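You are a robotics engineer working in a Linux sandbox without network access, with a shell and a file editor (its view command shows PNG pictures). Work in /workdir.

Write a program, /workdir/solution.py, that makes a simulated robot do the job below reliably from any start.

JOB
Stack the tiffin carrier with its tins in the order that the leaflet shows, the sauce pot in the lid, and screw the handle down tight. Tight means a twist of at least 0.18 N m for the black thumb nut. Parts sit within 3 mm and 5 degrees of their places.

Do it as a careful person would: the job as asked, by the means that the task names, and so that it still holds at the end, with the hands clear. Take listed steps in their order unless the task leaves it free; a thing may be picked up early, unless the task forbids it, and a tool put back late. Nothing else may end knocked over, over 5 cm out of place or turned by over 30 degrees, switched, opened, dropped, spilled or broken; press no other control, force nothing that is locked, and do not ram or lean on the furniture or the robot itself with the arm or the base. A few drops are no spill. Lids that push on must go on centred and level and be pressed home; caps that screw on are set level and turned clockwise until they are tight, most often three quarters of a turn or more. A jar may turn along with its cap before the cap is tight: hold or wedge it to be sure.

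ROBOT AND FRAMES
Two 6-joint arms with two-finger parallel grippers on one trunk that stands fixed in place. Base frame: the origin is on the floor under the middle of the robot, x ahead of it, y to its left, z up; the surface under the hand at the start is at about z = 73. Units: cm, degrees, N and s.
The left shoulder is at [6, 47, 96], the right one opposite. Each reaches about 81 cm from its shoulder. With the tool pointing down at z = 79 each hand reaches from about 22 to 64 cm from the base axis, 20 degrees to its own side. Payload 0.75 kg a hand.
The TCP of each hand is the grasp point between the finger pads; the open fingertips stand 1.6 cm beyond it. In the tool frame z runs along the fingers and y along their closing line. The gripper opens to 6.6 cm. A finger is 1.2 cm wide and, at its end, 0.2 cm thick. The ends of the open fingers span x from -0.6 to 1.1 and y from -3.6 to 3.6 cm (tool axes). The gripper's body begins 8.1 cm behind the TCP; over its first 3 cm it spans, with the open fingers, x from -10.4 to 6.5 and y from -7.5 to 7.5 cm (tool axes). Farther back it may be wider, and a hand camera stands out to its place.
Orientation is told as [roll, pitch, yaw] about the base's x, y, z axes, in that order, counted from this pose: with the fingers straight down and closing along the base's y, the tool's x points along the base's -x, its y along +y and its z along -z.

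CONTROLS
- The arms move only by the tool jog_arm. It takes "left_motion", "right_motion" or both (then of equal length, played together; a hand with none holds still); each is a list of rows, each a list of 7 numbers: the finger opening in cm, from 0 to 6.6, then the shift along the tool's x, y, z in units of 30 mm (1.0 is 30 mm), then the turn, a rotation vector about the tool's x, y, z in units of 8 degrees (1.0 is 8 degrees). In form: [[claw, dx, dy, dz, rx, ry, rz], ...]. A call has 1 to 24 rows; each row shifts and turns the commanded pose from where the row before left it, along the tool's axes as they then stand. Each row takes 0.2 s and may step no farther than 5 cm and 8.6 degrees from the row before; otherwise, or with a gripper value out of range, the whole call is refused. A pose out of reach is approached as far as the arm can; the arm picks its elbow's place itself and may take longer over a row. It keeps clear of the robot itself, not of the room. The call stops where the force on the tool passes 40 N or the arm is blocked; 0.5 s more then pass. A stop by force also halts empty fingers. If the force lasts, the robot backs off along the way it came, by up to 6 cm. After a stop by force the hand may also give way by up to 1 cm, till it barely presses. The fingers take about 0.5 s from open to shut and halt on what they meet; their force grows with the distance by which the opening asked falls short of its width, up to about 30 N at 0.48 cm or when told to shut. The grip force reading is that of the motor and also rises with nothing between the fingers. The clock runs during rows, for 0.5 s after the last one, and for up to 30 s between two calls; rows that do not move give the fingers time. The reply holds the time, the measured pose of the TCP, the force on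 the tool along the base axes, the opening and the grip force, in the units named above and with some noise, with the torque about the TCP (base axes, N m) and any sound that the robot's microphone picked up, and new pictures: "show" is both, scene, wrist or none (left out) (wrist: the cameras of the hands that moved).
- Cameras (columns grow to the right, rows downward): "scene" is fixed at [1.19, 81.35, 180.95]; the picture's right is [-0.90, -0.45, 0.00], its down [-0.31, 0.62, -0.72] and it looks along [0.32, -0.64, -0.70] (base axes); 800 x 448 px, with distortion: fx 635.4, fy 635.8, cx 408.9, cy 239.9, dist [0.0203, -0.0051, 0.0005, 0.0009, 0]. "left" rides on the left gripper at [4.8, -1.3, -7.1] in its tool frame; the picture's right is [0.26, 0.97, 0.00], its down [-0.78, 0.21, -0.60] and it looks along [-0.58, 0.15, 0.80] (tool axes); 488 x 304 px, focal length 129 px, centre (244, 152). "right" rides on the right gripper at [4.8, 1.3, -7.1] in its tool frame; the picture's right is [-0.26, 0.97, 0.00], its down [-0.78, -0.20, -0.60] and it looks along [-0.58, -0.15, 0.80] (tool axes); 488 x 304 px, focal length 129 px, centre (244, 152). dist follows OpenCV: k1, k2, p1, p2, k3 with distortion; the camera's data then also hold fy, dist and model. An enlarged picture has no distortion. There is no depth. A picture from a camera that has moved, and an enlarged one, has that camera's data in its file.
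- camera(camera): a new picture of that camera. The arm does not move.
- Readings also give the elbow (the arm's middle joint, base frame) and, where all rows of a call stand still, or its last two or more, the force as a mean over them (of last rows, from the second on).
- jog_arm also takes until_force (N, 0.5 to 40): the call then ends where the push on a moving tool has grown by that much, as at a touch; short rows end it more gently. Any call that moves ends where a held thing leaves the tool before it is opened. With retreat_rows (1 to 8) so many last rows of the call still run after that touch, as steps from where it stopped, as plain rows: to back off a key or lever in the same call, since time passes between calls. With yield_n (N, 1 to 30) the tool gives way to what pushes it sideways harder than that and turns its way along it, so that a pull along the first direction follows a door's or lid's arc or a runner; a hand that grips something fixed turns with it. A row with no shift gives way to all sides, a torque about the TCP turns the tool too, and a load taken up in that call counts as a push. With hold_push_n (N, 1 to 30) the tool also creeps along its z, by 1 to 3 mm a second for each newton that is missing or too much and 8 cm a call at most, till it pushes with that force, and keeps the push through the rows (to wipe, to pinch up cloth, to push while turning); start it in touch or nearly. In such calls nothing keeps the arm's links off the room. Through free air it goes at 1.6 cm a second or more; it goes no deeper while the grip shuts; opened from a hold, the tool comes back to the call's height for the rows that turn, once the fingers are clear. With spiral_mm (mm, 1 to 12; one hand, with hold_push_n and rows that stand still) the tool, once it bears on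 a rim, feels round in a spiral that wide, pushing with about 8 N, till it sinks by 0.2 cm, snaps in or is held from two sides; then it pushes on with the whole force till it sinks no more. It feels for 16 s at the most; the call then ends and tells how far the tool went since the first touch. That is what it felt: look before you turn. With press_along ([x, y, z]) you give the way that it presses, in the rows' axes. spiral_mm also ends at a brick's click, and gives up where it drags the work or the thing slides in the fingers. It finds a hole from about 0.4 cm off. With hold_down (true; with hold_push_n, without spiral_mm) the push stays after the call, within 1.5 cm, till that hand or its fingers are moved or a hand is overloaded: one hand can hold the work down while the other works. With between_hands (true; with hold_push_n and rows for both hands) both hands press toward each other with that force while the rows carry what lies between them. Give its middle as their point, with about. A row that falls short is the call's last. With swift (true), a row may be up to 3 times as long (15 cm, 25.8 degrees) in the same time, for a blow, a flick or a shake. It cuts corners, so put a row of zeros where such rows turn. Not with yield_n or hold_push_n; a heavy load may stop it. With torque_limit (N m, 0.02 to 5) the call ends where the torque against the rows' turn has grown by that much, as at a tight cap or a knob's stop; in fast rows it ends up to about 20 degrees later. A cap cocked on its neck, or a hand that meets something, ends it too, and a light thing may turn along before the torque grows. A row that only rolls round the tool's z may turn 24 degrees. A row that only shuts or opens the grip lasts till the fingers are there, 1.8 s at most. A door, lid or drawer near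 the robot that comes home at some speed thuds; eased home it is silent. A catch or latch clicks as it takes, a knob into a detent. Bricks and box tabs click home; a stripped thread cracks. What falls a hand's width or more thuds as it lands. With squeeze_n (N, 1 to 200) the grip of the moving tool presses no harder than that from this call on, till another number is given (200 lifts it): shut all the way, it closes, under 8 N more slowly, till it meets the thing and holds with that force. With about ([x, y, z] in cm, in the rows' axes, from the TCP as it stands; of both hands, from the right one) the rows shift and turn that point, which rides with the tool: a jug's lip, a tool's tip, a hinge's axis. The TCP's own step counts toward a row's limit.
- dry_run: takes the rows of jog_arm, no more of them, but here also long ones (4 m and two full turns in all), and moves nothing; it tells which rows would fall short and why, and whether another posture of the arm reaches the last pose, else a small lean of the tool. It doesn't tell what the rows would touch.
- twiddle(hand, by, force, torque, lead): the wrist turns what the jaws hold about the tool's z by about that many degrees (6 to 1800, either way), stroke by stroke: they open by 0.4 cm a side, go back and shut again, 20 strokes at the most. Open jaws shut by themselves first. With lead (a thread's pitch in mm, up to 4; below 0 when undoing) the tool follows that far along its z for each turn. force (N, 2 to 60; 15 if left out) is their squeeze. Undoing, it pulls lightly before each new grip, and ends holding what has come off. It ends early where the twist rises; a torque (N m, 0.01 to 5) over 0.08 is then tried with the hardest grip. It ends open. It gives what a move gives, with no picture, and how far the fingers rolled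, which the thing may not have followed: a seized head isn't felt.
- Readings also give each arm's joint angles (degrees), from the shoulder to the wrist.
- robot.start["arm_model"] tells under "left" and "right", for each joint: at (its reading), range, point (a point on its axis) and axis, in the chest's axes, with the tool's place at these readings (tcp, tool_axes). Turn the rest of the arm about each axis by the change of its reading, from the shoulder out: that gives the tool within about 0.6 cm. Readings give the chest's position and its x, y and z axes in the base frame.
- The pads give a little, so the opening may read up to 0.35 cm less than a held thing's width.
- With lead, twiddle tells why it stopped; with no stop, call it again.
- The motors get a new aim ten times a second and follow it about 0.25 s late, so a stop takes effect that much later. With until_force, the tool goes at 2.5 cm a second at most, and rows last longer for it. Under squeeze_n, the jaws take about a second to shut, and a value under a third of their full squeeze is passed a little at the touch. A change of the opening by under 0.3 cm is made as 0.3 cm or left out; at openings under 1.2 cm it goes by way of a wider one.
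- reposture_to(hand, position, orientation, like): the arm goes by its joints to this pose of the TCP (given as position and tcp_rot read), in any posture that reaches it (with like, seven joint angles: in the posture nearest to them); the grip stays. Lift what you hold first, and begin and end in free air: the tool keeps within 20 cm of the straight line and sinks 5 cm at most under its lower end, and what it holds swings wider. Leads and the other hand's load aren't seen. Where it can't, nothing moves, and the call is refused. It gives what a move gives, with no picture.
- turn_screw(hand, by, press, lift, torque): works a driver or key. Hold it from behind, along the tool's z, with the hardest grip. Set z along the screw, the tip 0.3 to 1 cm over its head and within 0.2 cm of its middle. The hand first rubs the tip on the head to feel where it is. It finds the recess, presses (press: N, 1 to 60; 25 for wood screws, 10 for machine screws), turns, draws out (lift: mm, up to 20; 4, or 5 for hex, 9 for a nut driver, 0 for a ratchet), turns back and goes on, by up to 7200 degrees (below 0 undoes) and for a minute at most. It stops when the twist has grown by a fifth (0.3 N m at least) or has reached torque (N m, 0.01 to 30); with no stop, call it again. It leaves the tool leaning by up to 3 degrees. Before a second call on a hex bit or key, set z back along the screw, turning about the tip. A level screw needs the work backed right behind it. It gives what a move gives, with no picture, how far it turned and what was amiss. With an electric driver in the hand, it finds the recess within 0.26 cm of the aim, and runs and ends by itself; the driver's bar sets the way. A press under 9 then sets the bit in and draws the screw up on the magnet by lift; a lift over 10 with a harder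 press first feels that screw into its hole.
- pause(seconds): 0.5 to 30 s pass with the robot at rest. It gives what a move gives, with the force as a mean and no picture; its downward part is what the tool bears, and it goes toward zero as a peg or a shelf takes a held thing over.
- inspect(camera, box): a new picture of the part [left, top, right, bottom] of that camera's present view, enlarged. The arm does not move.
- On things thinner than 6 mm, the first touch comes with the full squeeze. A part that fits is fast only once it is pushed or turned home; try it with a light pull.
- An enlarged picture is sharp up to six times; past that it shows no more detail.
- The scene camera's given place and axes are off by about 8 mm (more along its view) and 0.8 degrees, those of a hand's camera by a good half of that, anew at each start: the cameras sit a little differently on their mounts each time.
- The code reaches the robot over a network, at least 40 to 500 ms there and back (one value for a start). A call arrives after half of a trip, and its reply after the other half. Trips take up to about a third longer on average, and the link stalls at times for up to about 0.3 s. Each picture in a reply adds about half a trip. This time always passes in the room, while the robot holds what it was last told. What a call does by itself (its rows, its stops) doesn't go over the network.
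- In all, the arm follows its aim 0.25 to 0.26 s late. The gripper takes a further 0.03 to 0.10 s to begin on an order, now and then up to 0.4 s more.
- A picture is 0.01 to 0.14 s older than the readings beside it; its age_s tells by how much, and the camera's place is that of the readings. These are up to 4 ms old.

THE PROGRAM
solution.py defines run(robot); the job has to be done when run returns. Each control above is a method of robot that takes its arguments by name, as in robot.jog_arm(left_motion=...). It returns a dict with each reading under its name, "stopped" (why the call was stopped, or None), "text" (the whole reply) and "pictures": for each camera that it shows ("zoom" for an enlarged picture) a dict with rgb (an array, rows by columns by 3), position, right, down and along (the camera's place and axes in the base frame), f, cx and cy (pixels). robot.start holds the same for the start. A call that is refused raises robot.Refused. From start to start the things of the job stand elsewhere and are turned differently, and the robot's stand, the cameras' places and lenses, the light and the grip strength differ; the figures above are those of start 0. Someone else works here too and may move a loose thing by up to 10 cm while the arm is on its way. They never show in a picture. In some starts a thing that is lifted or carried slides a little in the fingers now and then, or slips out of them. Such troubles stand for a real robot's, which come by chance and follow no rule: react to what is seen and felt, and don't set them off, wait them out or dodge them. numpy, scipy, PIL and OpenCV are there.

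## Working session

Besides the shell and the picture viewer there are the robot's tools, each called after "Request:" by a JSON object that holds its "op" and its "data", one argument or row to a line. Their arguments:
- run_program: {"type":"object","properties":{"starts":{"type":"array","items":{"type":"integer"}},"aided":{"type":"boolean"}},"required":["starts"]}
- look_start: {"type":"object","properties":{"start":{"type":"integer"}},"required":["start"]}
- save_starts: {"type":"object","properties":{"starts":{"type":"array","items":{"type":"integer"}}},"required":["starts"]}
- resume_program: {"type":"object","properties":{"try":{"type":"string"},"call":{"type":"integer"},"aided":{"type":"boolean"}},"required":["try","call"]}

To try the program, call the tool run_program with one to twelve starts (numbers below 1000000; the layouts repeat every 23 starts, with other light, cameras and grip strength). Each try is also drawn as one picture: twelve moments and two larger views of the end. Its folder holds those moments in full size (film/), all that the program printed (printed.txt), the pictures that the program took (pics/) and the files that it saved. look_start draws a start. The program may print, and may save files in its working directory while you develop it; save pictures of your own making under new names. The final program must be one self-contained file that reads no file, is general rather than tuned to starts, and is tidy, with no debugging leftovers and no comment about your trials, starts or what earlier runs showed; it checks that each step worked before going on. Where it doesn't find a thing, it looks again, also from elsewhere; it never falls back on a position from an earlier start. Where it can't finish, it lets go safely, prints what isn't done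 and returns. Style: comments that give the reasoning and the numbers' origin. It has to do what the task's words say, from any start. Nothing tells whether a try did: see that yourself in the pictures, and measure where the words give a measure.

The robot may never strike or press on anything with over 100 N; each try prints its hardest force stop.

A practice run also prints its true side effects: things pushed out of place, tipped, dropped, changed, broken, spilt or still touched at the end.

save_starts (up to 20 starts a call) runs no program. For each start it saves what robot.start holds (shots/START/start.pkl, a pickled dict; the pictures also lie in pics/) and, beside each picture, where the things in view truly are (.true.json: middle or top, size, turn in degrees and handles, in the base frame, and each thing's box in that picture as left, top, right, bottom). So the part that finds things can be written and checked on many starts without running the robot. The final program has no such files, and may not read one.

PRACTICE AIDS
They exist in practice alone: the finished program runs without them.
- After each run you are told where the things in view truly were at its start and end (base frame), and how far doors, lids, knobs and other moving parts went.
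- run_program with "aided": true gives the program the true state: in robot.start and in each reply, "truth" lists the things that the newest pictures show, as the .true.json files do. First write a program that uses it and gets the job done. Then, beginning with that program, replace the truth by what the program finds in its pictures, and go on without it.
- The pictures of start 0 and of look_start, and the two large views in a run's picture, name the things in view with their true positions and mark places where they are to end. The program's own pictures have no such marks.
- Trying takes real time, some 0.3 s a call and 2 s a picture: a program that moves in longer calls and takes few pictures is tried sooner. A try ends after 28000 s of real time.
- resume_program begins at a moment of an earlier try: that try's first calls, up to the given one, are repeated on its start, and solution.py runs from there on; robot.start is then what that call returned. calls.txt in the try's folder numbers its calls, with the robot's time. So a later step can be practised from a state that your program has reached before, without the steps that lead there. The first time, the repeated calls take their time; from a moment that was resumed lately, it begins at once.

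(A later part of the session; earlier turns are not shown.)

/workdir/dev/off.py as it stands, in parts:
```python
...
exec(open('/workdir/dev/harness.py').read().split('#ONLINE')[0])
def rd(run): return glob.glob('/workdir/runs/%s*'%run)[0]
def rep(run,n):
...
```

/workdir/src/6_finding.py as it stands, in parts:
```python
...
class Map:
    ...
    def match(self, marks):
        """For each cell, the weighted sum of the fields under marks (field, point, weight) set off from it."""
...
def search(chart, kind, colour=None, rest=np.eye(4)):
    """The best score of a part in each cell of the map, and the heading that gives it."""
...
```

Request:
{"op": "run_program", "data": {
  "starts": [46,47,48,49,52,53,57,59]
}}

```text
start 46: the program ran to its end; ended at 3152 s after 2726 calls; force stops 0; side effects: none; picture: runs/036_start46/film.png
truly, at the start (base frame, cm): green enamel tin middle [36.2, -23.2, 75.6], turned -95.0 degrees; red enamel tin middle [55.7, 15.2, 75.6], turned -176.0 degrees; white enamel tin middle [58.5, -31.8, 75.6], turned -90.0 degrees; yellow enamel tin middle [36.8, 0.3, 75.6], turned -117.0 degrees; carrier lid middle [60.4, 31.4, 74.6], turned 166.0 degrees; orange sauce pot middle [32.7, 25.7, 75.1], turned 108.0 degrees; carrier handle middle [55.3, -49.9, 76.4], turned -27.0 degrees; black thumb nut middle [40.4, -35.8, 74.8], turned 14.0 degrees; black thumb nut middle [41.9, -42.8, 74.8], turned 98.0 degrees; blue prep board middle [49.5, -11.3, 73.4], turned -90.0 degrees; carrier frame middle [52.5, -11.3, 83.0], turned -90.0 degrees
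truly, at the end (base frame, cm): green enamel tin middle [47.4, -17.7, 76.3], turned -80.0 degrees; red enamel tin middle [47.4, -17.6, 79.9], turned -80.0 degrees; white enamel tin middle [47.5, -17.7, 83.5], turned -80.0 degrees; yellow enamel tin middle [47.5, -17.7, 87.1], turned -80.0 degrees; carrier lid middle [47.5, -17.8, 89.7], turned -80.0 degrees; orange sauce pot middle [47.4, -17.8, 90.7], turned 138.0 degrees; carrier handle middle [47.4, -17.6, 92.3], turned 100.0 degrees; black thumb nut middle [48.7, -25.0, 91.3], turned -14.0 degrees; black thumb nut middle [46.2, -10.4, 91.2], turned -160.0 degrees
Trouble: the nut 2 is not where it was
Trouble: nut 2 does not run down its rod
Trouble: nut 2 does not run down its rod
Trouble: nut 2 does not run down its rod
Trouble: nut 2 does not run down its rod
Trouble: nut 2 does not run down its rod
Giving up: six tries at one step have failed
Not done: fitting the nut 2, tightening the nuts
calls 2726 real 4967 sim 3152.0

start 47: the program ran to its end; ended at 920 s after 645 calls; force stops 0; side effects: tiffin pot broken; picture: runs/036_start47/film.png
truly, at the start (base frame, cm): green enamel tin middle [32.2, -30.6, 75.6], turned 66.0 degrees; red enamel tin middle [53.5, 14.2, 75.6], turned -90.0 degrees; white enamel tin middle [53.5, -26.8, 75.6], turned -90.0 degrees; yellow enamel tin middle [35.8, 15.9, 75.6], turned 16.0 degrees; carrier lid middle [52.4, 39.7, 74.4], turned -72.0 degrees; orange sauce pot middle [30.9, 29.7, 75.1], turned 9.0 degrees; carrier handle middle [55.8, -46.2, 76.4], turned 62.0 degrees; black thumb nut middle [38.3, -10.3, 74.8], turned -53.0 degrees; black thumb nut middle [47.9, -38.1, 74.8], turned 9.0 degrees; carrier frame middle [47.5,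 -6.3, 83.0], turned -90.0 degrees; blue prep board middle [44.5, -6.3, 73.4], turned -90.0 degrees
truly, at the end (base frame, cm): green enamel tin middle [44.1, -13.9, 76.4], turned -56.0 degrees; red enamel tin middle [44.1, -13.9, 80.0], turned -56.0 degrees; white enamel tin middle [44.1, -13.9, 83.6], turned 124.0 degrees; yellow enamel tin middle [44.1, -13.9, 87.2], turned -56.0 degrees; carrier lid middle [44.1, -14.0, 89.8], turned -57.0 degrees; orange sauce pot middle [30.9, 29.7, 75.1], turned 10.0 degrees; carrier handle middle [55.8, -46.2, 76.4], turned 63.0 degrees; black thumb nut middle [30.1, -3.8, 74.8], turned -50.0 degrees; black thumb nut middle [47.9, -38.1, 74.8], turned 9.0 degrees
Trouble: the fingers missed the pot
Trouble: the fingers missed the pot
Trouble: the fingers missed the pot
Trouble: the fingers missed the pot
Trouble: the fingers missed the pot
Trouble: the fingers missed the pot
Giving up: six tries at one step have failed
Not done: fitting the pot, fitting the handle, fitting the nut 1, fitting the nut 2, tightening the nuts
calls 645 real 1799 sim 919.6

start 48: the program ran to its end; ended at 3054 s after 3164 calls; force stops 0; side effects: none; picture: runs/036_start48/film.png
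truly, at the start (base frame, cm): green enamel tin middle [38.0, -26.8, 75.6], turned -90.0 degrees; red enamel tin middle [53.5, 14.2, 75.6], turned -90.0 degrees; white enamel tin middle [52.5, -25.8, 75.6], turned 77.0 degrees; yellow enamel tin middle [36.6, 15.9, 75.6], turned 88.0 degrees; carrier lid middle [50.1, 37.8, 74.6], turned 157.0 degrees; orange sauce pot middle [31.5, 35.9, 75.1], turned -49.0 degrees; carrier handle middle [55.8, -43.7, 76.4], turned -9.0 degrees; black thumb nut middle [40.8, -50.1, 74.8], turned 126.0 degrees; black thumb nut middle [37.1, -43.3, 74.8], turned 28.0 degrees; carrier frame middle [47.5, -6.3, 83.0], turned -90.0 degrees; blue prep board middle [44.5, -6.3, 73.4], turned -90.0 degrees; tiffin leaflet middle [75.7, -3.2, 86.3], turned -84.0 degrees
truly, at the end (base frame, cm): green enamel tin middle [42.8, -15.0, 76.4], turned -111.0 degrees; red enamel tin middle [42.8, -14.9, 80.0], turned -111.0 degrees; white enamel tin middle [42.8, -15.0, 83.6], turned -111.0 degrees; yellow enamel tin middle [42.9, -15.0, 87.2], turned -111.0 degrees; carrier lid middle [42.8, -15.0, 89.8], turned 69.0 degrees; orange sauce pot middle [42.8, -15.1, 90.7], turned -146.0 degrees; carrier handle middle [42.8, -14.9, 92.4], turned 69.0 degrees; black thumb nut middle [40.2, -21.9, 91.2], turned -139.0 degrees; black thumb nut middle [45.5, -8.0, 91.3], turned -122.0 degrees
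Trouble: the red tin is not where it was
Trouble: the right arm stopped: stopped in row 1 (right hand): the held thing left the tool; the commanded pose is now the measured one
Trouble: nut 2 does not run down its rod
Trouble: nut 2 does not run down its rod
Trouble: nut 2 does not run down its rod
Trouble: nut 2 does not run down its rod
Trouble: nut 2 does not run down its rod
Trouble: nut 2 does not run down its rod
Giving up: six tries at one step have failed
Not done: fitting the nut 2, tightening the nuts
calls 3164 real 5204 sim 3053.8

start 49: the program ran to its end; ended at 1841 s after 1461 calls; force stops 0; side effects: none; picture: runs/036_start49/film.png
truly, at the start (base frame, cm): green enamel tin middle [42.3, -42.6, 75.6], turned -83.0 degrees; red enamel tin middle [63.5, 14.2, 75.6], turned -90.0 degrees; white enamel tin middle [63.5, -26.8, 75.6], turned -90.0 degrees; yellow enamel tin middle [46.1, 14.2, 75.6], turned 150.0 degrees; carrier lid middle [63.1, 35.2, 74.6], turned 10.0 degrees; orange sauce pot middle [38.2, 38.5, 74.9], turned -33.0 degrees; carrier handle middle [60.1, -48.9, 76.4], turned -179.0 degrees; black thumb nut middle [46.9, -12.2, 74.8], turned 147.0 degrees; black thumb nut middle [63.2, -39.8, 74.8], turned -176.0 degrees; blue prep board middle [54.5, -6.3, 73.4], turned -90.0 degrees; carrier frame middle [57.5, -6.3, 83.0], turned -90.0 degrees
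truly, at the end (base frame, cm): green enamel tin middle [46.1, -15.8, 76.3], turned 114.0 degrees; red enamel tin middle [46.1, -15.8, 79.9], turned -66.0 degrees; white enamel tin middle [46.1, -15.8, 83.5], turned -66.0 degrees; yellow enamel tin middle [46.1, -15.8, 87.1], turned 114.0 degrees; carrier lid middle [46.1, -15.8, 89.7], turned -66.0 degrees; orange sauce pot middle [46.1, -15.7, 90.7], turned -122.0 degrees; carrier handle middle [46.1, -15.9, 92.3], turned -66.0 degrees; black thumb nut middle [49.1, -22.6, 91.2], turned -51.0 degrees; black thumb nut middle [43.1, -9.1, 91.3], turned -42.0 degrees
Trouble: the green tin does not sit in its place
Trouble: the right arm stopped: stopped in row 7 (right hand): the held thing left the tool; the commanded pose is now the measured one
Trouble: nut 2 does not run down its rod
The carrier is stacked; its nuts have borne 0.34 and 0.28 N m.
calls 1461 real 3432 sim 1840.5

start 52: the program ran to its end; ended at 1641 s after 1327 calls; force stops 0; side effects: none; picture: runs/036_start52/film.png
truly, at the start (base frame, cm): green enamel tin middle [33.0, -26.8, 75.6], turned -90.0 degrees; red enamel tin middle [48.4, 12.5, 75.6], turned -93.0 degrees; white enamel tin middle [48.3, -29.3, 75.6], turned 71.0 degrees; yellow enamel tin middle [27.5, 6.5, 75.6], turned 89.0 degrees; carrier lid middle [50.4, 32.7, 74.6], turned 23.0 degrees; orange sauce pot middle [28.1, 30.1, 75.1], turned -90.0 degrees; carrier handle middle [42.0, -49.3, 76.4], turned -15.0 degrees; black thumb nut middle [26.9, -40.5, 74.8], turned 151.0 degrees; black thumb nut middle [39.8, -42.9, 74.8], turned 132.0 degrees; carrier frame middle [42.5, -6.3, 83.0], turned -90.0 degrees; blue prep board middle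 [39.5, -6.3, 73.4], turned -90.0 degrees; tiffin leaflet middle [70.7, -7.9, 86.3], turned -87.0 degrees
truly, at the end (base frame, cm): green enamel tin middle [42.2, -14.8, 76.3], turned 116.0 degrees; red enamel tin middle [42.1, -14.9, 79.9], turned -65.0 degrees; white enamel tin middle [42.2, -14.9, 83.5], turned -80.0 degrees; yellow enamel tin middle [42.2, -14.8, 87.1], turned -64.0 degrees; carrier lid middle [42.2, -14.8, 89.7], turned -64.0 degrees; orange sauce pot middle [42.2, -14.8, 90.7], turned -85.0 degrees; carrier handle middle [42.1, -14.8, 92.3], turned 116.0 degrees; black thumb nut middle [45.3, -21.5, 91.2], turned 66.0 degrees; black thumb nut middle [38.8, -8.2, 91.3], turned 116.0 degrees
Trouble: the green tin does not sit in its place
Trouble: the left arm stopped: stopped in row 9 (left hand): the held thing left the tool; the commanded pose is now the measured one
Trouble: the right arm stopped: stopped in row 4 (right hand): the held thing left the tool; the commanded pose is now the measured one
The carrier is stacked; its nuts have borne 0.40 and 0.30 N m.
calls 1327 real 3239 sim 1641.1

start 53: the program ran to its end; ended at 2722 s after 2583 calls; force stops 0; side effects: none; picture: runs/036_start53/film.png
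truly, at the start (base frame, cm): green enamel tin middle [28.7, -32.9, 75.6], turned -157.0 degrees; red enamel tin middle [42.5, 9.8, 75.6], turned 146.0 degrees; white enamel tin middle [48.5, -31.8, 75.6], turned -90.0 degrees; yellow enamel tin middle [25.8, -12.8, 75.6], turned 85.0 degrees; carrier lid middle [40.5, 33.5, 74.5], turned -5.0 degrees; orange sauce pot middle [33.5, 23.4, 75.1], turned -95.0 degrees; carrier handle middle [48.2, -51.9, 76.4], turned 166.0 degrees; black thumb nut middle [35.7, -52.3, 74.8], turned 158.0 degrees; black thumb nut middle [39.9, -45.1, 74.8], turned 35.0 degrees; carrier frame middle [42.5, -11.3, 83.0], turned -90.0 degrees; blue prep board middle [39.5, -11.3, 73.4], turned -90.0 degrees
truly, at the end (base frame, cm): green enamel tin middle [42.6, -16.8, 76.3], turned -83.0 degrees; red enamel tin middle [42.6, -16.8, 79.9], turned 97.0 degrees; white enamel tin middle [42.5, -16.9, 83.5], turned 97.0 degrees; yellow enamel tin middle [42.6, -16.9, 87.1], turned -83.0 degrees; carrier lid middle [42.5, -16.8, 89.7], turned -83.0 degrees; orange sauce pot middle [42.5, -16.8, 90.7], turned -132.0 degrees; carrier handle middle [42.6, -16.8, 92.3], turned -83.0 degrees; black thumb nut middle [43.4, -24.2, 91.2], turned 87.0 degrees; black thumb nut middle [41.7, -9.5, 91.2], turned -33.0 degrees
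Trouble: the green tin is not where it was
Trouble: the green tin is not where it was
Trouble: the nut 2 is not where it was
Trouble: nut 2 does not run down its rod
Trouble: nut 2 does not run down its rod
Trouble: nut 2 does not run down its rod
Trouble: nut 2 does not run down its rod
Trouble: the left camera can't be brought to the carrier
Trouble: the left camera can't be brought to the carrier
Trouble: the left camera can't be brought to the carrier
Trouble: the left camera can't be brought to the carrier
Trouble: the left camera can't be brought to the carrier
Trouble: the left camera can't be brought to the carrier
Giving up: six tries at one step have failed
Not done: tightening the nuts
calls 2583 real 4729 sim 2721.6

start 57: the program ran to its end; ended at 3440 s after 3202 calls; force stops 1, the hardest at 51 N; side effects: none; picture: runs/036_start57/film.png
truly, at the start (base frame, cm): green enamel tin middle [26.5, -22.8, 75.6], turned -103.0 degrees; red enamel tin middle [49.2, 11.5, 75.6], turned 85.0 degrees; white enamel tin middle [48.5, -31.8, 75.6], turned -90.0 degrees; yellow enamel tin middle [33.0, 9.2, 75.6], turned -90.0 degrees; carrier lid middle [53.3, 31.9, 74.6], turned -108.0 degrees; orange sauce pot middle [35.4, 26.2, 75.1], turned 111.0 degrees; carrier handle middle [52.0, -49.1, 76.4], turned 156.0 degrees; black thumb nut middle [28.0, -49.5, 74.8], turned -81.0 degrees; black thumb nut middle [23.9, -38.8, 74.8], turned -130.0 degrees; carrier frame middle [42.5, -11.3, 83.0], turned -90.0 degrees; blue prep board middle [39.5, -11.3, 73.4], turned -90.0 degrees; tiffin leaflet middle [72.2, -6.2, 86.3], turned -79.0 degrees
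truly, at the end (base frame, cm): green enamel tin middle [41.5, -17.4, 76.3], turned 82.0 degrees; red enamel tin middle [41.5, -17.5, 79.9], turned -98.0 degrees; white enamel tin middle [41.6, -17.5, 83.5], turned 81.0 degrees; yellow enamel tin middle [41.5, -17.5, 87.1], turned 81.0 degrees; carrier lid middle [41.5, -17.5, 89.7], turned 81.0 degrees; orange sauce pot middle [41.5, -17.4, 90.7], turned -129.0 degrees; carrier handle middle [41.6, -17.4, 92.3], turned -99.0 degrees; black thumb nut middle [42.7, -10.1, 91.2], turned -144.0 degrees; black thumb nut middle [40.4, -24.8, 91.2], turned 128.0 degrees; carrier frame middle [41.5, -17.5, 83.0], turned -99.0 degrees
Trouble: the right arm stopped: stopped in row 7 (right hand): the held thing left the tool; the commanded pose is now the measured one
Trouble: the right arm stopped: stopped in row 1 (right hand): the force on the tool passed its limit at 51 N (the readings are from after the stop); the commanded pose is now the measured one
Trouble: nut 2 does not run down its rod
Trouble: nut 2 does not run down its rod
Trouble: nut 2 does not run down its rod
Trouble: nut 2 does not run down its rod
Trouble: nut 2 does not run down its rod
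Trouble: nut 2 does not run down its rod
Giving up: six tries at one step have failed
Not done: fitting the nut 2, tightening the nuts
calls 3202 real 5716 sim 3439.5

start 59: the program ran to its end; ended at 1110 s after 835 calls; force stops 0; side effects: none; picture: runs/036_start59/film.png
truly, at the start (base frame, cm): green enamel tin middle [32.0, -47.2, 75.6], turned 111.0 degrees; red enamel tin middle [53.5, 4.2, 75.6], turned -90.0 degrees; white enamel tin middle [53.5, -36.8, 75.6], turned -90.0 degrees; yellow enamel tin middle [33.2, 4.1, 75.6], turned 80.0 degrees; carrier lid middle [52.9, 24.0, 74.6], turned 26.0 degrees; orange sauce pot middle [28.4, 28.5, 74.9], turned -161.0 degrees; carrier handle middle [60.2, -55.1, 76.4], turned -74.0 degrees; black thumb nut middle [49.8, -59.9, 74.8], turned 58.0 degrees; black thumb nut middle [27.9, -30.2, 74.8], turned 33.0 degrees; blue prep board middle [44.5, -16.3, 73.4], turned -90.0 degrees; carrier frame middle [47.5, -16.3, 83.0], turned -90.0 degrees
truly, at the end (base frame, cm): green enamel tin middle [46.2, -16.1, 76.4], turned -60.0 degrees; red enamel tin middle [46.2, -16.2, 80.0], turned 119.0 degrees; white enamel tin middle [46.2, -16.1, 83.6], turned -60.0 degrees; yellow enamel tin middle [46.1, -16.1, 87.2], turned 120.0 degrees; carrier lid middle [46.2, -16.1, 89.8], turned -61.0 degrees; orange sauce pot middle [46.2, -16.0, 90.8], turned -174.0 degrees; carrier handle middle [46.1, -16.1, 92.4], turned -60.0 degrees; black thumb nut middle [49.8, -59.9, 74.8], turned 58.0 degrees; black thumb nut middle [42.5, -9.7, 91.3], turned 102.0 degrees
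Trouble: the right arm stopped: stopped in row 6 (right hand): the held thing left the tool; the commanded pose is now the measured one
Trouble: the frame is not where it was
Trouble: the frame is not where it was
Trouble: the frame is not where it was
Trouble: the frame is not where it was
Trouble: the frame is not where it was
Trouble: the frame is not where it was
Giving up: six tries at one step have failed
Not done: fitting the nut 1, fitting the nut 2, tightening the nuts
calls 835 real 2127 sim 1110.5
```

```bash
cd /workdir && for s in 46 47; do echo == $s; grep -v "^  \|^Traceback\|^$" runs/036_start$s/log.txt | cut -c1-230 | awk 'NR<0 || 1' | grep -n "TROUBLE\|gauge\|stroke\|shut\|SAVED\|twists" | head -70; done
```

```text
== 46
16:[50] shut 0.55 0.6 [ 0.    0.06  0.06  0.3  -0.26 -0.34]
24:[71] shut 0.29 0.26 [ 0.03  0.   -0.03 -0.14  0.16 -0.28]
43:[124] SAVED installed green tin
48:[136] shut 0.19 0.26 [-0.01 -0.06 -0.03  0.14 -0.23 -0.23]
57:[164] shut 0.2 0.26 [-0.01  0.03 -0.06 -0.14  0.14 -0.02]
65:[184] shut 0.29 0.26 [ 0.01  0.04  0.05 -0.05 -0.23 -0.28]
84:[230] SAVED installed red tin
89:[237] shut 0.19 0.26 [ 0.04 -0.09  0.1  -0.05  0.07 -0.15]
97:[255] shut 0.29 0.26 [ 0.03 -0.03 -0.03 -0.04  0.03 -0.25]
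116:[302] SAVED installed white tin
120:[317] shut 0.29 0.26 [-0.02  0.04 -0.06  0.13  0.01  0.02]
139:[365] SAVED installed yellow tin
144:[377] shut 5.09 5.2 [-0.03  0.06 -0.06  0.14  0.    0.17]
152:[404] shut 5.16 5.2 [-0.13 -0.05 -0.16 -0.08  0.34 -0.34]
169:[449] SAVED installed lid
174:[461] shut 4.09 4.4 [ 0.04 -0.18  0.13  0.19 -0.42 -0.08]
182:[485] shut 4.09 4.4 [-0.11  0.03  0.    0.03  0.31  0.02]
199:[517] SAVED installed pot
203:[526] shut 1.72 1.64 [ 0.02 -0.07 -0.   -0.33  0.26 -0.06]
220:[567] SAVED installed handle
224:[575] shut 2.47 2.6 [-0.1  -0.13  0.02 -0.28 -0.11  0.03]
237:[607] gauge 0.88 [0.41 0.61 0.87 0.75] [ 47.74 -17.24  73.8 ] h115.9 t0.0 [-0.73  0.55  6.66]
239:[615] stroke None 149.82 [-0.02, -0.29, 0.02] [-1.  -0.7 -0.2]
240:[622] gauge 0.88 [0.45 0.57 0.85 0.78] [ 47.77 -17.24  73.8 ] h115.8 t0.0 [-1.2   0.38  5.64]
242:[631] stroke None 149.61 [0.05, -0.4, 0.05] [ 1.8  1.9 -0.3]
243:[638] gauge 0.89 [0.42 0.62 0.89 0.77] [ 47.72 -17.16  73.79] h116.6 t0.1 [-1.24 -0.02  4.77]
245:[646] stroke None 149.74 [0.06, 0.1, 0.07] [3.  3.8 1. ]
246:[653] gauge 0.86 [0.43 0.59 0.86 0.78] [ 47.7  -17.03  73.8 ] h117.2 t0.1 [-1.32 -0.38  3.63]
248:[662] stroke None 149.95 [-0.01, -0.29, 0.05] [-2.1 -2.3  0. ]
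249:[669] gauge 0.82 [0.46 0.63 0.83 0.79] [ 47.7  -16.98  73.8 ] h116.8 t0.2 [-1.14 -0.38  2.76]
251:[675] stroke None 149.96 [-0.02, 0.18, 0.06] [ 0.5 -0.1  4.5]
252:[682] gauge 0.87 [0.43 0.62 0.9  0.79] [ 47.66 -16.98  73.8 ] h117.4 t0.1 [-1.06 -0.47  1.83]
254:[688] stroke None 149.82 [-0.07, -0.15, 0.04] [4.9 5.1 5.7]
255:[695] gauge 0.83 [0.4  0.53 0.81 0.85] [ 47.46 -17.06  73.79] h118.0 t0.1 [-0.43  0.1   2.83]
257:[701] stroke None 150.01 [0.09, -0.1, 0.04] [-4.3 -5.9  0.7]
258:[708] gauge 0.87 [0.41 0.54 0.86 0.77] [ 47.46 -17.05  73.79] h118.6 t0.0 [-0.4   0.17  2.07]
260:[716] stroke None 149.7 [-0.01, 0.21, 0.09] [1.  1.9 1.4]
261:[723] gauge 0.85 [0.54 0.84 0.87] [ 47.5  -16.92  73.81] h117.3 t0.1 [-0.92 -0.8  -0.16]
262:[723] SAVED installed nut 1
266:[731] shut 2.44 2.6 [-0.06 -0.09  0.2  -0.12 -0.13 -0.3 ]
279:[764] TROUBLE Traceback (most recent call last):
282:[779] gauge 0.78 [0.38 0.47 0.53 0.67] [ 47.58 -16.74  73.82] h115.6 t0.1 [-0.24  0.42  3.8 ]
284:[783] stroke None 149.97 [0.17, 0.2, 0.03] [-3.3 -3.6  2.4]
285:[790] gauge 0.81 [0.51 0.61 0.64 0.87] [ 47.47 -17.17  73.82] h116.3 t0.1 [-0.01 -0.14  3.75]
287:[799] stroke None 150.02 [0.25, 0.06, 0.05] [-3.1 -2.5  0.6]
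288:[806] gauge 0.81 [0.51 0.65 0.64 0.77] [ 47.29 -17.34  73.81] h115.2 t0.1 [0.25 0.22 3.08]
290:[814] stroke None 150.26 [0.1, 0.32, 0.03] [-0.7 -1.2 -1.2]
291:[821] gauge 0.77 [0.51 0.65 0.6  0.8 ] [ 47.35 -17.53  73.81] h114.9 t0.1 [0.11 0.4  3.27]
293:[828] stroke None 150.34 [0.1, 0.32, 0.02] [3.4 0.9 0.7]
294:[835] gauge 0.76 [0.53 0.66 0.69 0.81] [ 47.3  -17.66  73.81] h114.1 t0.1 [0.23 0.61 3.1 ]
296:[844] stroke None 150.02 [0.0, 0.29, 0.08] [5.4 1.8 2.7]
297:[851] gauge 0.81 [0.52 0.72 0.74 0.8 ] [ 47.3  -17.89  73.81] h113.0 t0.1 [0.43 0.67 2.91]
299:[857] stroke None 149.71 [-0.05, 0.2, 0.1] [2.  1.4 1.1]
300:[864] gauge 0.78 [0.55 0.53 0.72 0.8 ] [ 47.29 -18.06  73.81] h111.7 t0.1 [0.47 0.38 2.71]
302:[872] stroke stopped in row 17 (right hand): the torque grew by the amount asked; the commanded pose is now the measured one 45.72 [0.17, -0.15, -0.18] [-1.4 -0.6 -1.9]
303:[879] gauge 0.81 [0.58 0.6  0.71 0.81] [ 47.29 -18.12  73.81] h111.6 t0.2 [0.08 1.06 2.64]
305:[887] stroke stopped in row 3 (right hand): the torque grew by the amount asked; the commanded pose is now the measured one -145.75 [-0.09, -0.02, -0.18] [-1.  -0.6  0.3]
306:[894] gauge 0.78 [0.56 0.62 0.75 0.84] [ 47.31 -18.15  73.81] h111.7 t0.2 [0.02 0.83 2.63]
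308:[900] stroke stopped in row 3 (right hand): the torque grew by the amount asked; the commanded pose is now the measured one -146.28 [0.27, -0.15, -0.1] [-2.7  0.  -0.1]
309:[907] gauge 0.75 [0.54 0.69 0.69 0.81] [ 47.27 -18.23  73.81] h111.8 t0.2 [-0.39  0.85  2.65]
311:[918] stroke stopped in row 2 (right hand): the torque grew by the amount asked; the commanded pose is now the measured one -148.5 [0.13, -0.06, -0.13] [-2.  -0.5  0.1]
312:[925] gauge 0.76 [0.56 0.67 0.71 0.83] [ 47.32 -18.27  73.8 ] h111.8 t0.2 [-0.54  0.86  2.75]
314:[932] stroke stopped in row 3 (right hand): the torque grew by the amount asked; the commanded pose is now the measured one -124.92 [0.04, -0.05, -0.16] [-1.  -0.4  0.6]
315:[939] gauge 0.78 [0.57 0.68 0.72 0.83] [ 47.26 -18.37  73.8 ] h111.5 t0.2 [-0.62  1.1   2.74]
317:[945] stroke stopped in row 3 (right hand): the torque grew by the amount asked; the commanded pose is now the measured one -148.01 [0.14, -0.08, -0.18] [-1.1  0.3 -0.8]
318:[952] gauge 0.8 [0.58 0.66 0.77 0.82] [ 47.24 -18.39  73.81] h111.4 t0.2 [-0.48  0.86  2.76]
320:[958] stroke stopped in row 2 (right hand): the torque grew by the amount asked; the commanded pose is now the measured one -151.97 [0.22, 0.01, -0.16] [-1.  -0.3 -0.4]
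321:[965] gauge 0.81 [0.58 0.67 0.73 0.8 ] [ 47.23 -18.44  73.81] h111.4 t0.2 [-0.42  0.86  2.69]
323:[972] stroke stopped in row 2 (right hand): the torque grew by the amount asked; the commanded pose is now the measured one -153.41 [-0.1, -0.07, -0.18] [-1.7 -0.3  0.4]
324:[979] gauge 0.79 [0.57 0.65 0.71 0.82] [ 47.24 -18.49  73.81] h111.5 t0.2 [-0.41  0.72  2.73]
== 47
17:[46] shut 2.46 2.6 [ 0.04 -0.01  0.05  0.14  0.1  -0.03]
26:[65] shut 0.55 0.6 [-0.09  0.12  0.05 -0.17  0.37  0.17]
35:[89] shut 0.29 0.26 [-0.16  0.08 -0.14 -0.01  0.56 -0.08]
55:[138] shut 0.29 0.26 [-0.13 -0.01 -0.01 -0.03  0.23 -1.15]
62:[150] SAVED installed green tin
67:[157] shut 0.2 0.26 [-0.01 -0.03  0.04  0.04  0.25  1.02]
75:[183] shut 0.29 0.26 [ 0.04  0.04 -0.04  0.26  0.05 -0.6 ]
94:[237] SAVED installed red tin
98:[245] shut 0.29 0.26 [ 0.03  0.01  0.11  0.12 -0.15 -0.37]
137:[350] SAVED installed white tin
142:[357] shut 0.29 0.26 [-0.06  0.04  0.09 -0.04  0.05 -0.08]
150:[381] shut 0.29 0.26 [-0.01  0.01  0.18  0.07 -0.08 -0.09]
170:[432] shut 0.29 0.26 [-0.06 -0.05 -0.14 -0.21  0.49 -0.12]
177:[445] SAVED installed yellow tin
182:[453] shut 5.1 5.2 [ 0.11 -0.06  0.01 -0.01  0.28 -0.  ]
190:[477] shut 5.16 5.2 [-0.07 -0.18 -0.22 -0.49  0.09  0.29]
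217:[556] SAVED installed lid
222:[566] shut 3.89 4.4 [ 0.03  0.02  0.1  -0.15  0.04 -0.05]
223:[568] TROUBLE Traceback (most recent call last):
232:[582] shut 3.86 4.4 [ 0.03 -0.05  0.15  0.18 -0.25 -0.59]
233:[584] TROUBLE Traceback (most recent call last):
239:[597] shut 3.77 4.4 [ 0.12  0.03  0.1  -0.14 -0.01  0.41]
240:[599] TROUBLE Traceback (most recent call last):
246:[610] shut 3.77 4.4 [-0.15  0.11 -0.01  0.15  0.43  0.56]
247:[612] TROUBLE Traceback (most recent call last):
253:[623] shut 3.77 4.4 [ 0.03  0.    0.12 -0.03 -0.17  0.02]
254:[625] TROUBLE Traceback (most recent call last):
260:[636] shut 3.77 4.4 [-0.07  0.01  0.01  0.2   0.1   0.22]
261:[638] TROUBLE Traceback (most recent call last):
```

```bash
cd /workdir && cat > dev/lg.py <<'EOF'
import sys,re,glob
# lg.py RUN_START from to [pattern]
d=glob.glob('/workdir/runs/%s*'%sys.argv[1])[0]; a,b=int(sys.argv[2]),int(sys.argv[3]); pat=sys.argv[4] if len(sys.argv)>4 else '.'
txt=open(d+'/log.txt').read()
for blk in re.split(r'\n(?=\[\d+\] )',txt):
    m=re.match(r'\[(\d+)\]',blk)
    if not m or not a<=int(m[1])<=b: continue
    if 'TROUBLE' in blk: blk=m[0]+' TROUBLE '+'>'.join(re.findall(r', in (\w+)',blk)[1:])+' :: '+blk.strip().split('\n')[-1][:110]
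    if re.search(pat,blk): print(re.sub(r' +',' ',blk.replace('\n',' '))[:260])
EOF
for s in 46 48 49 52 53 57 59; do echo == $s; python dev/lg.py 036_start$s 0 1400 "TROUBLE|SAVED|caught" | head -30; done
```

```text
== 46
[124] SAVED installed green tin
[230] SAVED installed red tin
[302] SAVED installed white tin
[365] SAVED installed yellow tin
[449] SAVED installed lid
[517] SAVED installed pot
[567] SAVED installed handle
[723] SAVED installed nut 1
[764] TROUBLE install>run_down>g>gauge :: <run_path>.Lost: the nut 2 is not where it was
[771] caught 0.67
[1144] TROUBLE install>run_down :: <run_path>.Trouble: nut 2 does not run down its rod
== 48
[133] SAVED installed green tin
[199] TROUBLE install>thread>g>observe>track :: <run_path>.Lost: the red tin is not where it was
[271] SAVED installed red tin
[327] SAVED installed white tin
[432] SAVED installed yellow tin
[517] SAVED installed lid
[598] SAVED installed pot
[609] TROUBLE install>approach>travel>follow>send :: <run_path>.Stopped: the right arm stopped: stopped in row 1 (right hand): the held thing left the tool; the co
[669] SAVED installed handle
[814] SAVED installed nut 1
[1237] TROUBLE install>run_down :: <run_path>.Trouble: nut 2 does not run down its rod
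== 49
[229] TROUBLE install>bed :: <run_path>.Trouble: the green tin does not sit in its place
[253] TROUBLE install>fetch>g>pick>settle>move>follow>send :: <run_path>.Stopped: the right arm stopped: stopped in row 7 (right hand): the held thing left the tool; the co
[345] SAVED installed green tin
[432] SAVED installed red tin
[485] SAVED installed white tin
[561] SAVED installed yellow tin
[641] SAVED installed lid
[706] SAVED installed pot
[760] SAVED installed handle
[913] SAVED installed nut 1
[1327] TROUBLE install>run_down :: <run_path>.Trouble: nut 2 does not run down its rod
[1351] SAVED installed nut 2
== 52
[186] TROUBLE install>bed :: <run_path>.Trouble: the green tin does not sit in its place
[270] SAVED installed green tin
[422] SAVED installed red tin
[495] SAVED installed white tin
[579] SAVED installed yellow tin
[595] TROUBLE install>fetch>relocate>put>travel>follow>send :: <run_path>.Stopped: the left arm stopped: stopped in row 9 (left hand): the held thing left the tool; the comm
[642] TROUBLE install>approach>travel>follow>send :: <run_path>.Stopped: the right arm stopped: stopped in row 4 (right hand): the held thing left the tool; the co
[708] SAVED installed lid
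[781] SAVED installed pot
[830] SAVED installed handle
[980] SAVED installed nut 1
[1201] SAVED installed nut 2
== 53
[60] TROUBLE install>fetch>relocate>g>pick>confirm :: <run_path>.Lost: the green tin is not where it was
[70] TROUBLE install>fetch>relocate>g>pick>confirm :: <run_path>.Lost: the green tin is not where it was
[172] SAVED installed green tin
[247] SAVED installed red tin
[304] SAVED installed white tin
[385] SAVED installed yellow tin
[452] SAVED installed lid
[560] SAVED installed pot
[615] SAVED installed handle
[776] SAVED installed nut 1
[783] TROUBLE install>fetch>g>pick>confirm :: <run_path>.Lost: the nut 2 is not where it was
[1192] TROUBLE install>run_down :: <run_path>.Trouble: nut 2 does not run down its rod
== 57
[116] SAVED installed green tin
[194] SAVED installed red tin
[203] TROUBLE install>fetch>g>pick>settle>move>follow>send :: <run_path>.Stopped: the right arm stopped: stopped in row 7 (right hand): the held thing left the tool; the co
[342] SAVED installed white tin
[409] TROUBLE install>bed>lower>grip>send :: <run_path>.Stopped: the right arm stopped: stopped in row 1 (right hand): the force on the tool passed its lim
[436] SAVED installed yellow tin
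[512] SAVED installed lid
[593] SAVED installed pot
[668] SAVED installed handle
[830] SAVED installed nut 1
[1259] TROUBLE install>run_down :: <run_path>.Trouble: nut 2 does not run down its rod
== 59
[145] SAVED installed green tin
[229] SAVED installed red tin
[239] TROUBLE install>fetch>g>pick>settle>move>follow>send :: <run_path>.Stopped: the right arm stopped: stopped in row 6 (right hand): the held thing left the tool; the co
[306] SAVED installed white tin
[367] SAVED installed yellow tin
[435] SAVED installed lid
[512] SAVED installed pot
[562] SAVED installed handle
[726] TROUBLE install>run_down>g>gauge>look :: <run_path>.Lost: the frame is not where it was
[747] TROUBLE install>run_down>g>gauge>look :: <run_path>.Lost: the frame is not where it was
[766] TROUBLE install>run_down>g>gauge>look :: <run_path>.Lost: the frame is not where it was
[786] TROUBLE install>run_down>g>gauge>look :: <run_path>.Lost: the frame is not where it was
[807] TROUBLE install>run_down>g>gauge>look :: <run_path>.Lost: the frame is not where it was
[829] TROUBLE install>run_down>g>gauge>look :: <run_path>.Lost: the frame is not where it was
```

```bash
cd /workdir && python dev/lg.py 036_start49 60 345 | head -90
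```

```text
[62] confirm nut 2 0.93 moved 0.01 [ 54.39 -37.52 73.8 ] h-45.2 t0.0
[62] work place [ 46.89 -15.71 73.8 ] h117.4 t0.0 2.0
[65] confirm frame 0.87 moved 0.11 [57.53 -6.34 73.82] h89.7 t0.1
[68] confirm frame 0.89 moved 0.11 [57.52 -6.34 73.82] h89.7 t0.1
[73] at frame [ 0. 0.09 0.07 0.32 -0.22 0.22] [-6.2 -4.7 -1. ]
[74] shut 0.53 0.6 [ 0.08 -0.01 0.07 0.22 -0.41 0.18]
[77] track frame 0.96 0.91 2 [ 0.3 -0.05 0.23 2.47 -0.61 1.31]
[79] track frame 0.91 0.91 1 [ 0.01 -0.03 0. 0.11 -0.01 -0.13]
[83] put frame [-0.25 0.01 -0.09 -0.48 0.34 0.09] [ 6.8 3.2 -4.4]
[87] confirm frame 0.91 moved 0.21 [ 47.23 -15.66 73.81] h118.3 t0.1
[90] confirm failed green tin 0.64
[90] found green tin 1.45 [ 41.96 -42.49 73.79] h96.4 t0.1 [0.79]
[92] confirm green tin 0.78 moved 0.22 [ 41.97 -42.48 73.78] h96.4 t0.2
[94] confirm green tin 0.79 moved 0.19 [ 42. -42.51 73.79] h96.5 t0.2
[98] at green tin [-0.01 0.08 -0.04 0.15 -0.05 0.07] [-5.2 1. 2. ]
[99] shut 0.28 0.26 [-0.15 0.16 0.05 -0.07 0.14 0.07]
[101] track green tin 0.95 0.94 1 [-0.07 0.09 0.03 -0.49 0.19 0.22]
[106] confirm frame 0.77 moved 0.35 [ 47.2 -15.5 73.81] h118.1 t0.1
[111] track green tin 0.88 0.79 21 [ 0.04 -0.1 -0.1 -2.15 -0.52 -0.26]
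[111] whole [0.85 0.88] [ 47.39 -15.58 73.8 ] h118.5 t0.0 [-4.65 0.22 15.39 -4.64 -0.3 16.17]
[116] track green tin 0.87 0.81 20 [-0.02 0.01 -0.04 -0.19 0.15 0.12]
[116] whole [0.94 0.86] [ 47.3 -15.54 73.8 ] h118.2 t0.0 [0.51 1.84 6.9 0.51 0.93 6.8 ]
[117] zooms [0.8 0.95 0.75 0.79 0.82] [ 47.4 -15.47 73.81] h118.3 t0.1 [0.03 0.95 6.55 0.03 1.05 5.96] 0.2
[119] trimmed 0.02 [-0.16 0.08 5.94 -0.16 0.2 5.93]
[120] plunged [-0.47 -0.27 -4.09 -0.47 -0.17 -4.44]
[125] track green tin 0.86 0.74 20 [-0.12 0.07 -0.21 0.24 0.23 1.07]
[125] whole [0.9 0.88] [ 47.26 -15.56 73.79] h118.6 t0.4 [ 0.18 -2.74 -10.28 0.21 0.17 -10.32]
[126] zooms [0.93 0.88 0.74 0.82 0.85] [ 47.27 -15.48 73.78] h118.9 t0.9 [ -1.51 -4.51 -9.29 -1.47 -1.56 -10.98] 0.94
[132] track green tin 0.91 0.8 21 [ 0.02 -0.01 0.12 0.45 0.52 -0.41]
[132] whole [0.92 0.9 ] [ 47.6 -15.61 73.8 ] h117.6 t0.1 [ 0.43 2.5 16.53 0.47 0.07 14.24]
[137] track green tin 0.92 0.77 21 [-0.02 0.01 -0.05 -0.14 -0.07 0.17]
[137] whole [0.94 0.91] [ 47.63 -15.63 73.8 ] h117.8 t0.1 [-2.33 -1.18 7.68 -2.32 0.3 7.97]
[138] zooms [0.95 0.77 0.8 0.89] [ 47.63 -15.44 73.81] h118.6 t0.1 [-2.54 -1.59 6.76 -2.52 0.65 6.91] 0.15
[139] trimmed 0.02 [-0.12 0.09 7.49 -0.12 -0.18 6.06]
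[140] plunged [ 0.76 -0.53 -1.16 0.78 -1.1 -3.47]
[145] track green tin 0.94 0.73 21 [-0.02 0.02 0.04 1.48 4.93 0.24]
[145] whole [0.93 0.96] [ 47.35 -15.41 73.85] h118.3 t0.5 [ 3.31 0.53 -3.79 3.68 -1.05 -14.12]
[146] zooms [0.92 0.58 0.64 0.83 0.94] [ 47.32 -15.5 73.8 ] h118.5 t0.9 [ 2.22 0.79 -3.36 2.66 -0.75 -14.72] 5.01
[152] track green tin 0.96 0.79 21 [-0.02 -0.03 0.05 -0.99 2.18 0.36]
[152] whole [0.94 0.95] [ 47.35 -15.53 73.8 ] h119.2 t0.0 [ 0.03 0.56 17.45 0.2 4.27 11.52]
[157] track green tin 0.96 0.81 1 [ 0.02 0.01 0.05 0.38 0.11 -0.26]
[157] whole [0.9 0.96] [ 47.27 -15.55 73.8 ] h119.0 t0.0 [-0.45 1.81 8.12 -0.45 1.5 8.36]
[158] zooms [0.81 0.96 0.72 0.76 0.94] [ 47.31 -15.5 73.8 ] h119.3 t0.0 [-0.83 1.41 8.44 -0.83 1.17 8.9 ] 0.3
[161] trimmed 0.03 [ 0.2 0.08 7.52 0.2 -0.28 7.52]
[162] plunged [ 0.38 -0.26 -2.51 0.38 -0.64 -2.63]
[167] track green tin 0.94 0.78 22 [ 0.05 -0. -0.08 -0.12 -0.84 -0.17]
[167] whole [0.89 0.93] [ 47.23 -15.59 73.75] h119.5 t0.8 [ 1.08 -1.95 -12.52 1.09 -1.77 -10.38]
[168] zooms [0.57 0.42 0.88 0.73 0.75 0.94] [ 47.26 -15.57 73.75] h119.4 t1.0 [ -0.03 -2.94 -12.43 -0.03 -2.73 -11.14] 1.41
[179] track green tin 0.91 0.74 21 [-0.15 0.02 -0.05 -0.24 -1.29 0.81]
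[179] whole [0.87 0.93] [ 47.22 -15.49 73.82] h119.2 t1.2 [ -0.81 -0.44 -148.65 -0.8 -1.24 -146.94]
[180] seated [ 0.27 -0.9 1.01 0.28 -0.45 -0.84] [ 0. -0.8 5. ]
[186] whole [0.89 0.83] [ 47.26 -15.7 73.8 ] h120.0 t0.1 [ -0.73 1.55 -155.73 -0.72 -0.25 -155.9 ]
[187] zooms [0.85 0.57 0.48 0.52 0.86 0.78] [ 47.21 -15.67 73.8 ] h119.8 t0.1 [ -0.44 0.97 -154.7 -0.41 -0.09 -157.58] 2.91
[187] released [-0.44 0.97 -0.5 -0.41 -0.09 -3.38] 2.91
[194] at green tin [ 0.11 -0.03 -0.02 -0.25 -0.17 -0.51] [ 2.2 0.9 -4. ]
[195] shut 0.3 0.26 [ 0.1 -0.1 -0.14 -0.34 0.01 -0.51]
[199] track green tin 0.92 0.89 2 [-0.12 -0.03 -0.07 1.16 -0.1 0.68]
[199] whole [0.82 0.92] [ 47.11 -15.54 73.77] h119.6 t0.6 [ -0.05 1. -153.54 -0.05 1.05 -154.5 ]
[200] seated [-0.35 0.83 1.58 -0.33 0.9 -0.28] [3.4 3. 0.4]
[206] whole [0.85 0.86] [ 47.2 -15.55 73.8 ] h119.5 t0.0 [ 0.4 0.7 -154.97 0.43 -1.07 -157.11]
[207] zooms [0.85 0.62 0.9 0.85 0.83 0.73] [ 47.25 -15.5 73.8 ] h119.5 t0.1 [ 0.3 -0.21 -153.23 0.34 -1.65 -156.49] 1.39
[207] released [ 0.3 -0.21 0.97 0.34 -1.65 -2.29] 1.39
[212] at green tin [ 0.04 0.02 -0.1 0.14 -0.23 0.07] [ 0.3 0.3 -3.9]
[213] shut 0.28 0.26 [ 0.06 -0.15 -0.27 0.05 -0.06 -0.43]
[217] track green tin 0.82 0.83 21 [-0.14 0.03 -0.12 -1.01 0.65 0.77]
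[217] whole [0.9 0.85] [ 47.13 -15.44 73.82] h118.7 t0.6 [ 0.4 0.61 -154.05 0.47 -1.01 -158.27]
[218] seated [ 0.31 0.05 -0.07 0.33 -0.82 -1.99] [5.3 4.8 0.7]
[224] whole [0.9 0.86] [ 47.18 -15.48 73.8 ] h118.5 t0.1 [ 0.37 0.65 -154.72 0.42 -0.68 -158.46]
[225] zooms [0.93 0.63 0.9 0.8 0.79 0.63] [ 47.22 -15.47 73.8 ] h118.6 t0.1 [ 0.11 -0.26 -153.74 0.18 -1.04 -158.21] 1.96
[225] released [ 0.11 -0.26 0.46 0.18 -1.04 -4.01] 1.96
[228] at green tin [-0.02 -0.07 -0.01 0.15 -0.03 0.16] [0.4 0.2 3. ]
[229] shut 0.3 0.26 [-0.01 -0.05 0.04 0.23 0.01 -0.64]
[229] TROUBLE install>bed :: <run_path>.Trouble: the green tin does not sit in its place
[237] track green tin 0.92 0.88 9 [-0.24 -0.04 0.02 -0.2 -1.41 3.88]
[240] put green tin [ 0.02 0.02 -0.05 0. 0.01 -0.05] [0.3 0.1 0.4]
[244] confirm green tin 0.77 moved 0.23 [ 41.94 -42.55 73.8 ] h96.3 t0.1
[246] confirm green tin 0.84 moved 0.19 [ 41.96 -42.56 73.8 ] h96.4 t0.1
[249] confirm green tin 0.79 moved 0.2 [ 41.96 -42.57 73.8 ] h96.4 t0.2
[251] at green tin [ 0.01 0.07 -0.1 0. 0.03 -0.05] [ 2. -0.2 1.9]
[252] shut 0.28 0.26 [-0.02 0.09 -0.06 0.3 0.14 0.05]
[253] TROUBLE install>fetch>g>pick>settle>move>follow>send :: <run_path>.Stopped: the right arm stopped: stopped in row 7 (right hand): the held thing left the tool; the co
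[263] found green tin 0.84 [ 42.36 -42.59 73.8 ] h98.5 t0.0 [0.89]
[265] confirm failed green tin 0.6
[265] found green tin 1.47 [ 42.52 -42.47 73.8 ] h96.4 t0.1 [0.82]
[267] confirm green tin 0.83 moved 0.17 [ 42.53 -42.49 73.8 ] h96.4 t0.2
[269] confirm green tin 0.82 moved 0.15 [ 42.54 -42.5 73.8 ] h96.4 t0.2
[273] at green tin [-0.02 -0. -0.01 0.11 -0.05 -0.3 ] [-1.8 -0.3 2.3]
[274] shut 0.28 0.26 [-0.06 -0. 0. 0.1 0.05 -0.8 ]
[276] track green tin 0.95 0.94 1 [-0.01 0.05 0.09 -0.17 0.37 0.56]
[281] confirm frame 0.76 moved 0.55 [ 46.96 -15.49 73.81] h115.9 t0.1Exception ignored on flushing sys.stdout:
BrokenPipeError: [Errno 32] Broken pipe
```

```bash
cd /workdir && cat dev/m.py; cat dev/off.py
```

```text
import sys,glob,cv2,numpy as np
# m.py run_dir [ncols width] patterns...
d=glob.glob('/workdir/runs/'+sys.argv[1]+'*')[0];nc=int(sys.argv[2]);w=int(sys.argv[3]);fs=[]
for p in sys.argv[4:]: fs+=sorted(glob.glob(f'{d}/{p}' if '/' in p else f'{d}/rep/{p.zfill(4) if p.isdigit() else p}*.png'))
ims=[]
for f in fs:
    i=cv2.imread(f);i=cv2.resize(i,(w,int(i.shape[0]*w/i.shape[1])),interpolation=cv2.INTER_AREA if w<i.shape[1] else cv2.INTER_CUBIC);cv2.putText(i,f.split('/')[-1][:-4],(3,14),0,.5,(0,0,255),1);ims.append(i)
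H=max(i.shape[0] for i in ims);o=np.zeros((H*((len(ims)+nc-1)//nc),w*nc,3),np.uint8)
for k,a in enumerate(ims): o[k//nc*H:k//nc*H+a.shape[0],k%nc*w:k%nc*w+w]=a
cv2.imwrite('/workdir/pics/a.png',o);print(len(fs))
import glob,json,pickle,sys,time
exec(''.join(open(f).read() for f in sorted(glob.glob('/workdir/src/[1-9]*.py'))))
np.set_printoptions(precision=2,suppress=True,linewidth=200)
def loadpic(f):
    p=json.load(open(f[:-4]+'.json'));p['rgb']=cv2.imread(f)[:,:,::-1].copy();p['name']=f.split('_')[-1][:-4];return p
def readpose(r,h):
    T=shift(*r[h+'_position']);T[:3,:3]=Rotation.from_euler('xyz',r[h+'_tcp_rot'],degrees=True).as_matrix();return T@DOWN
def truth(st):
    seen={}
    for f in glob.glob(f'/workdir/shots/{st%23}/pics/*.true.json'):
        for t in json.load(open(f))['things']: seen[(t['name'],tuple(t['centre']))]=t
    return list(seen.values())
def sheet(ims,nc,path='/workdir/pics/a.png',w=None):
    if w: ims=[cv2.resize(i,(w,int(i.shape[0]*w/i.shape[1])),interpolation=cv2.INTER_AREA) for i in ims]
    H=max(i.shape[0] for i in ims);W=max(i.shape[1] for i in ims)
    o=np.zeros((H*((len(ims)+nc-1)//nc),W*nc,3),np.uint8)
    for i,a in enumerate(ims): o[i//nc*H:i//nc*H+a.shape[0],i%nc*W:i%nc*W+a.shape[1]]=a
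    cv2.imwrite(path,o)
def draw(pic,u,k=2,im=None,col=(0,255,255)):
    if im is None: im=cv2.resize(pic.rgb[:,:,::-1],None,fx=k,fy=k,interpolation=cv2.INTER_CUBIC)
    for x,y in u: cv2.circle(im,(int(((x+.5)*k-.5)*8),int(((y+.5)*k-.5)*8)),6,col,-1,cv2.LINE_AA,3)
    return im
exec(open('/workdir/dev/harness.py').read().split('#ONLINE')[0])
def rd(run): return glob.glob('/workdir/runs/%s*'%run)[0]
def rep(run,n):
    f=glob.glob('%s/rep/%04d_*.png'%(rd(run),n))[0];p=pickle.load(open(f[:-4]+'.pkl','rb'));p['rgb']=cv2.imread(f)[:,:,::-1].copy();return f.split('_')[-1][:-4],p
class Replay:
    def __init__(s,run,n): s.run,s.n=run,n
    def camera(s,**k):
        s.n+=1;name,p=rep(s.run,s.n);return {'pictures':{name:p}}
    inspect=camera
def replay(run,name,n):
    job,(a,k)=load(Replay(run,n),'%s/rep/%s_%d.pkl'%(rd(run),name,n),extra=True);return job,a,k
SEEN=[]
_pi=Picture.__init__
def _p2(s,*a): _pi(s,*a);SEEN.append(s)
Picture.__init__=_p2
def overlay(W,p,things,k=2,im=None,col=(0,255,255)):
    for t in things:
        P=inv(p.camera())@p.pose_of(t);pts=outline(t.solids,inv(P)[:3,3],max(.08,4*np.linalg.norm(P[:3,3])/p.f/k),lambda x:p.shows(carry(P,x)))[0]
        for o in W.things:
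            if o not in(t,W.board):
                for s in o.solids: pts=pts[~s.hides(carry(inv(o.pose)@t.pose,pts),carry(inv(o.pose),p.camera()[:3,3]),0.)]
        im=draw(p,p.pixels(carry(P,pts)),k,im,col)
    return im
```

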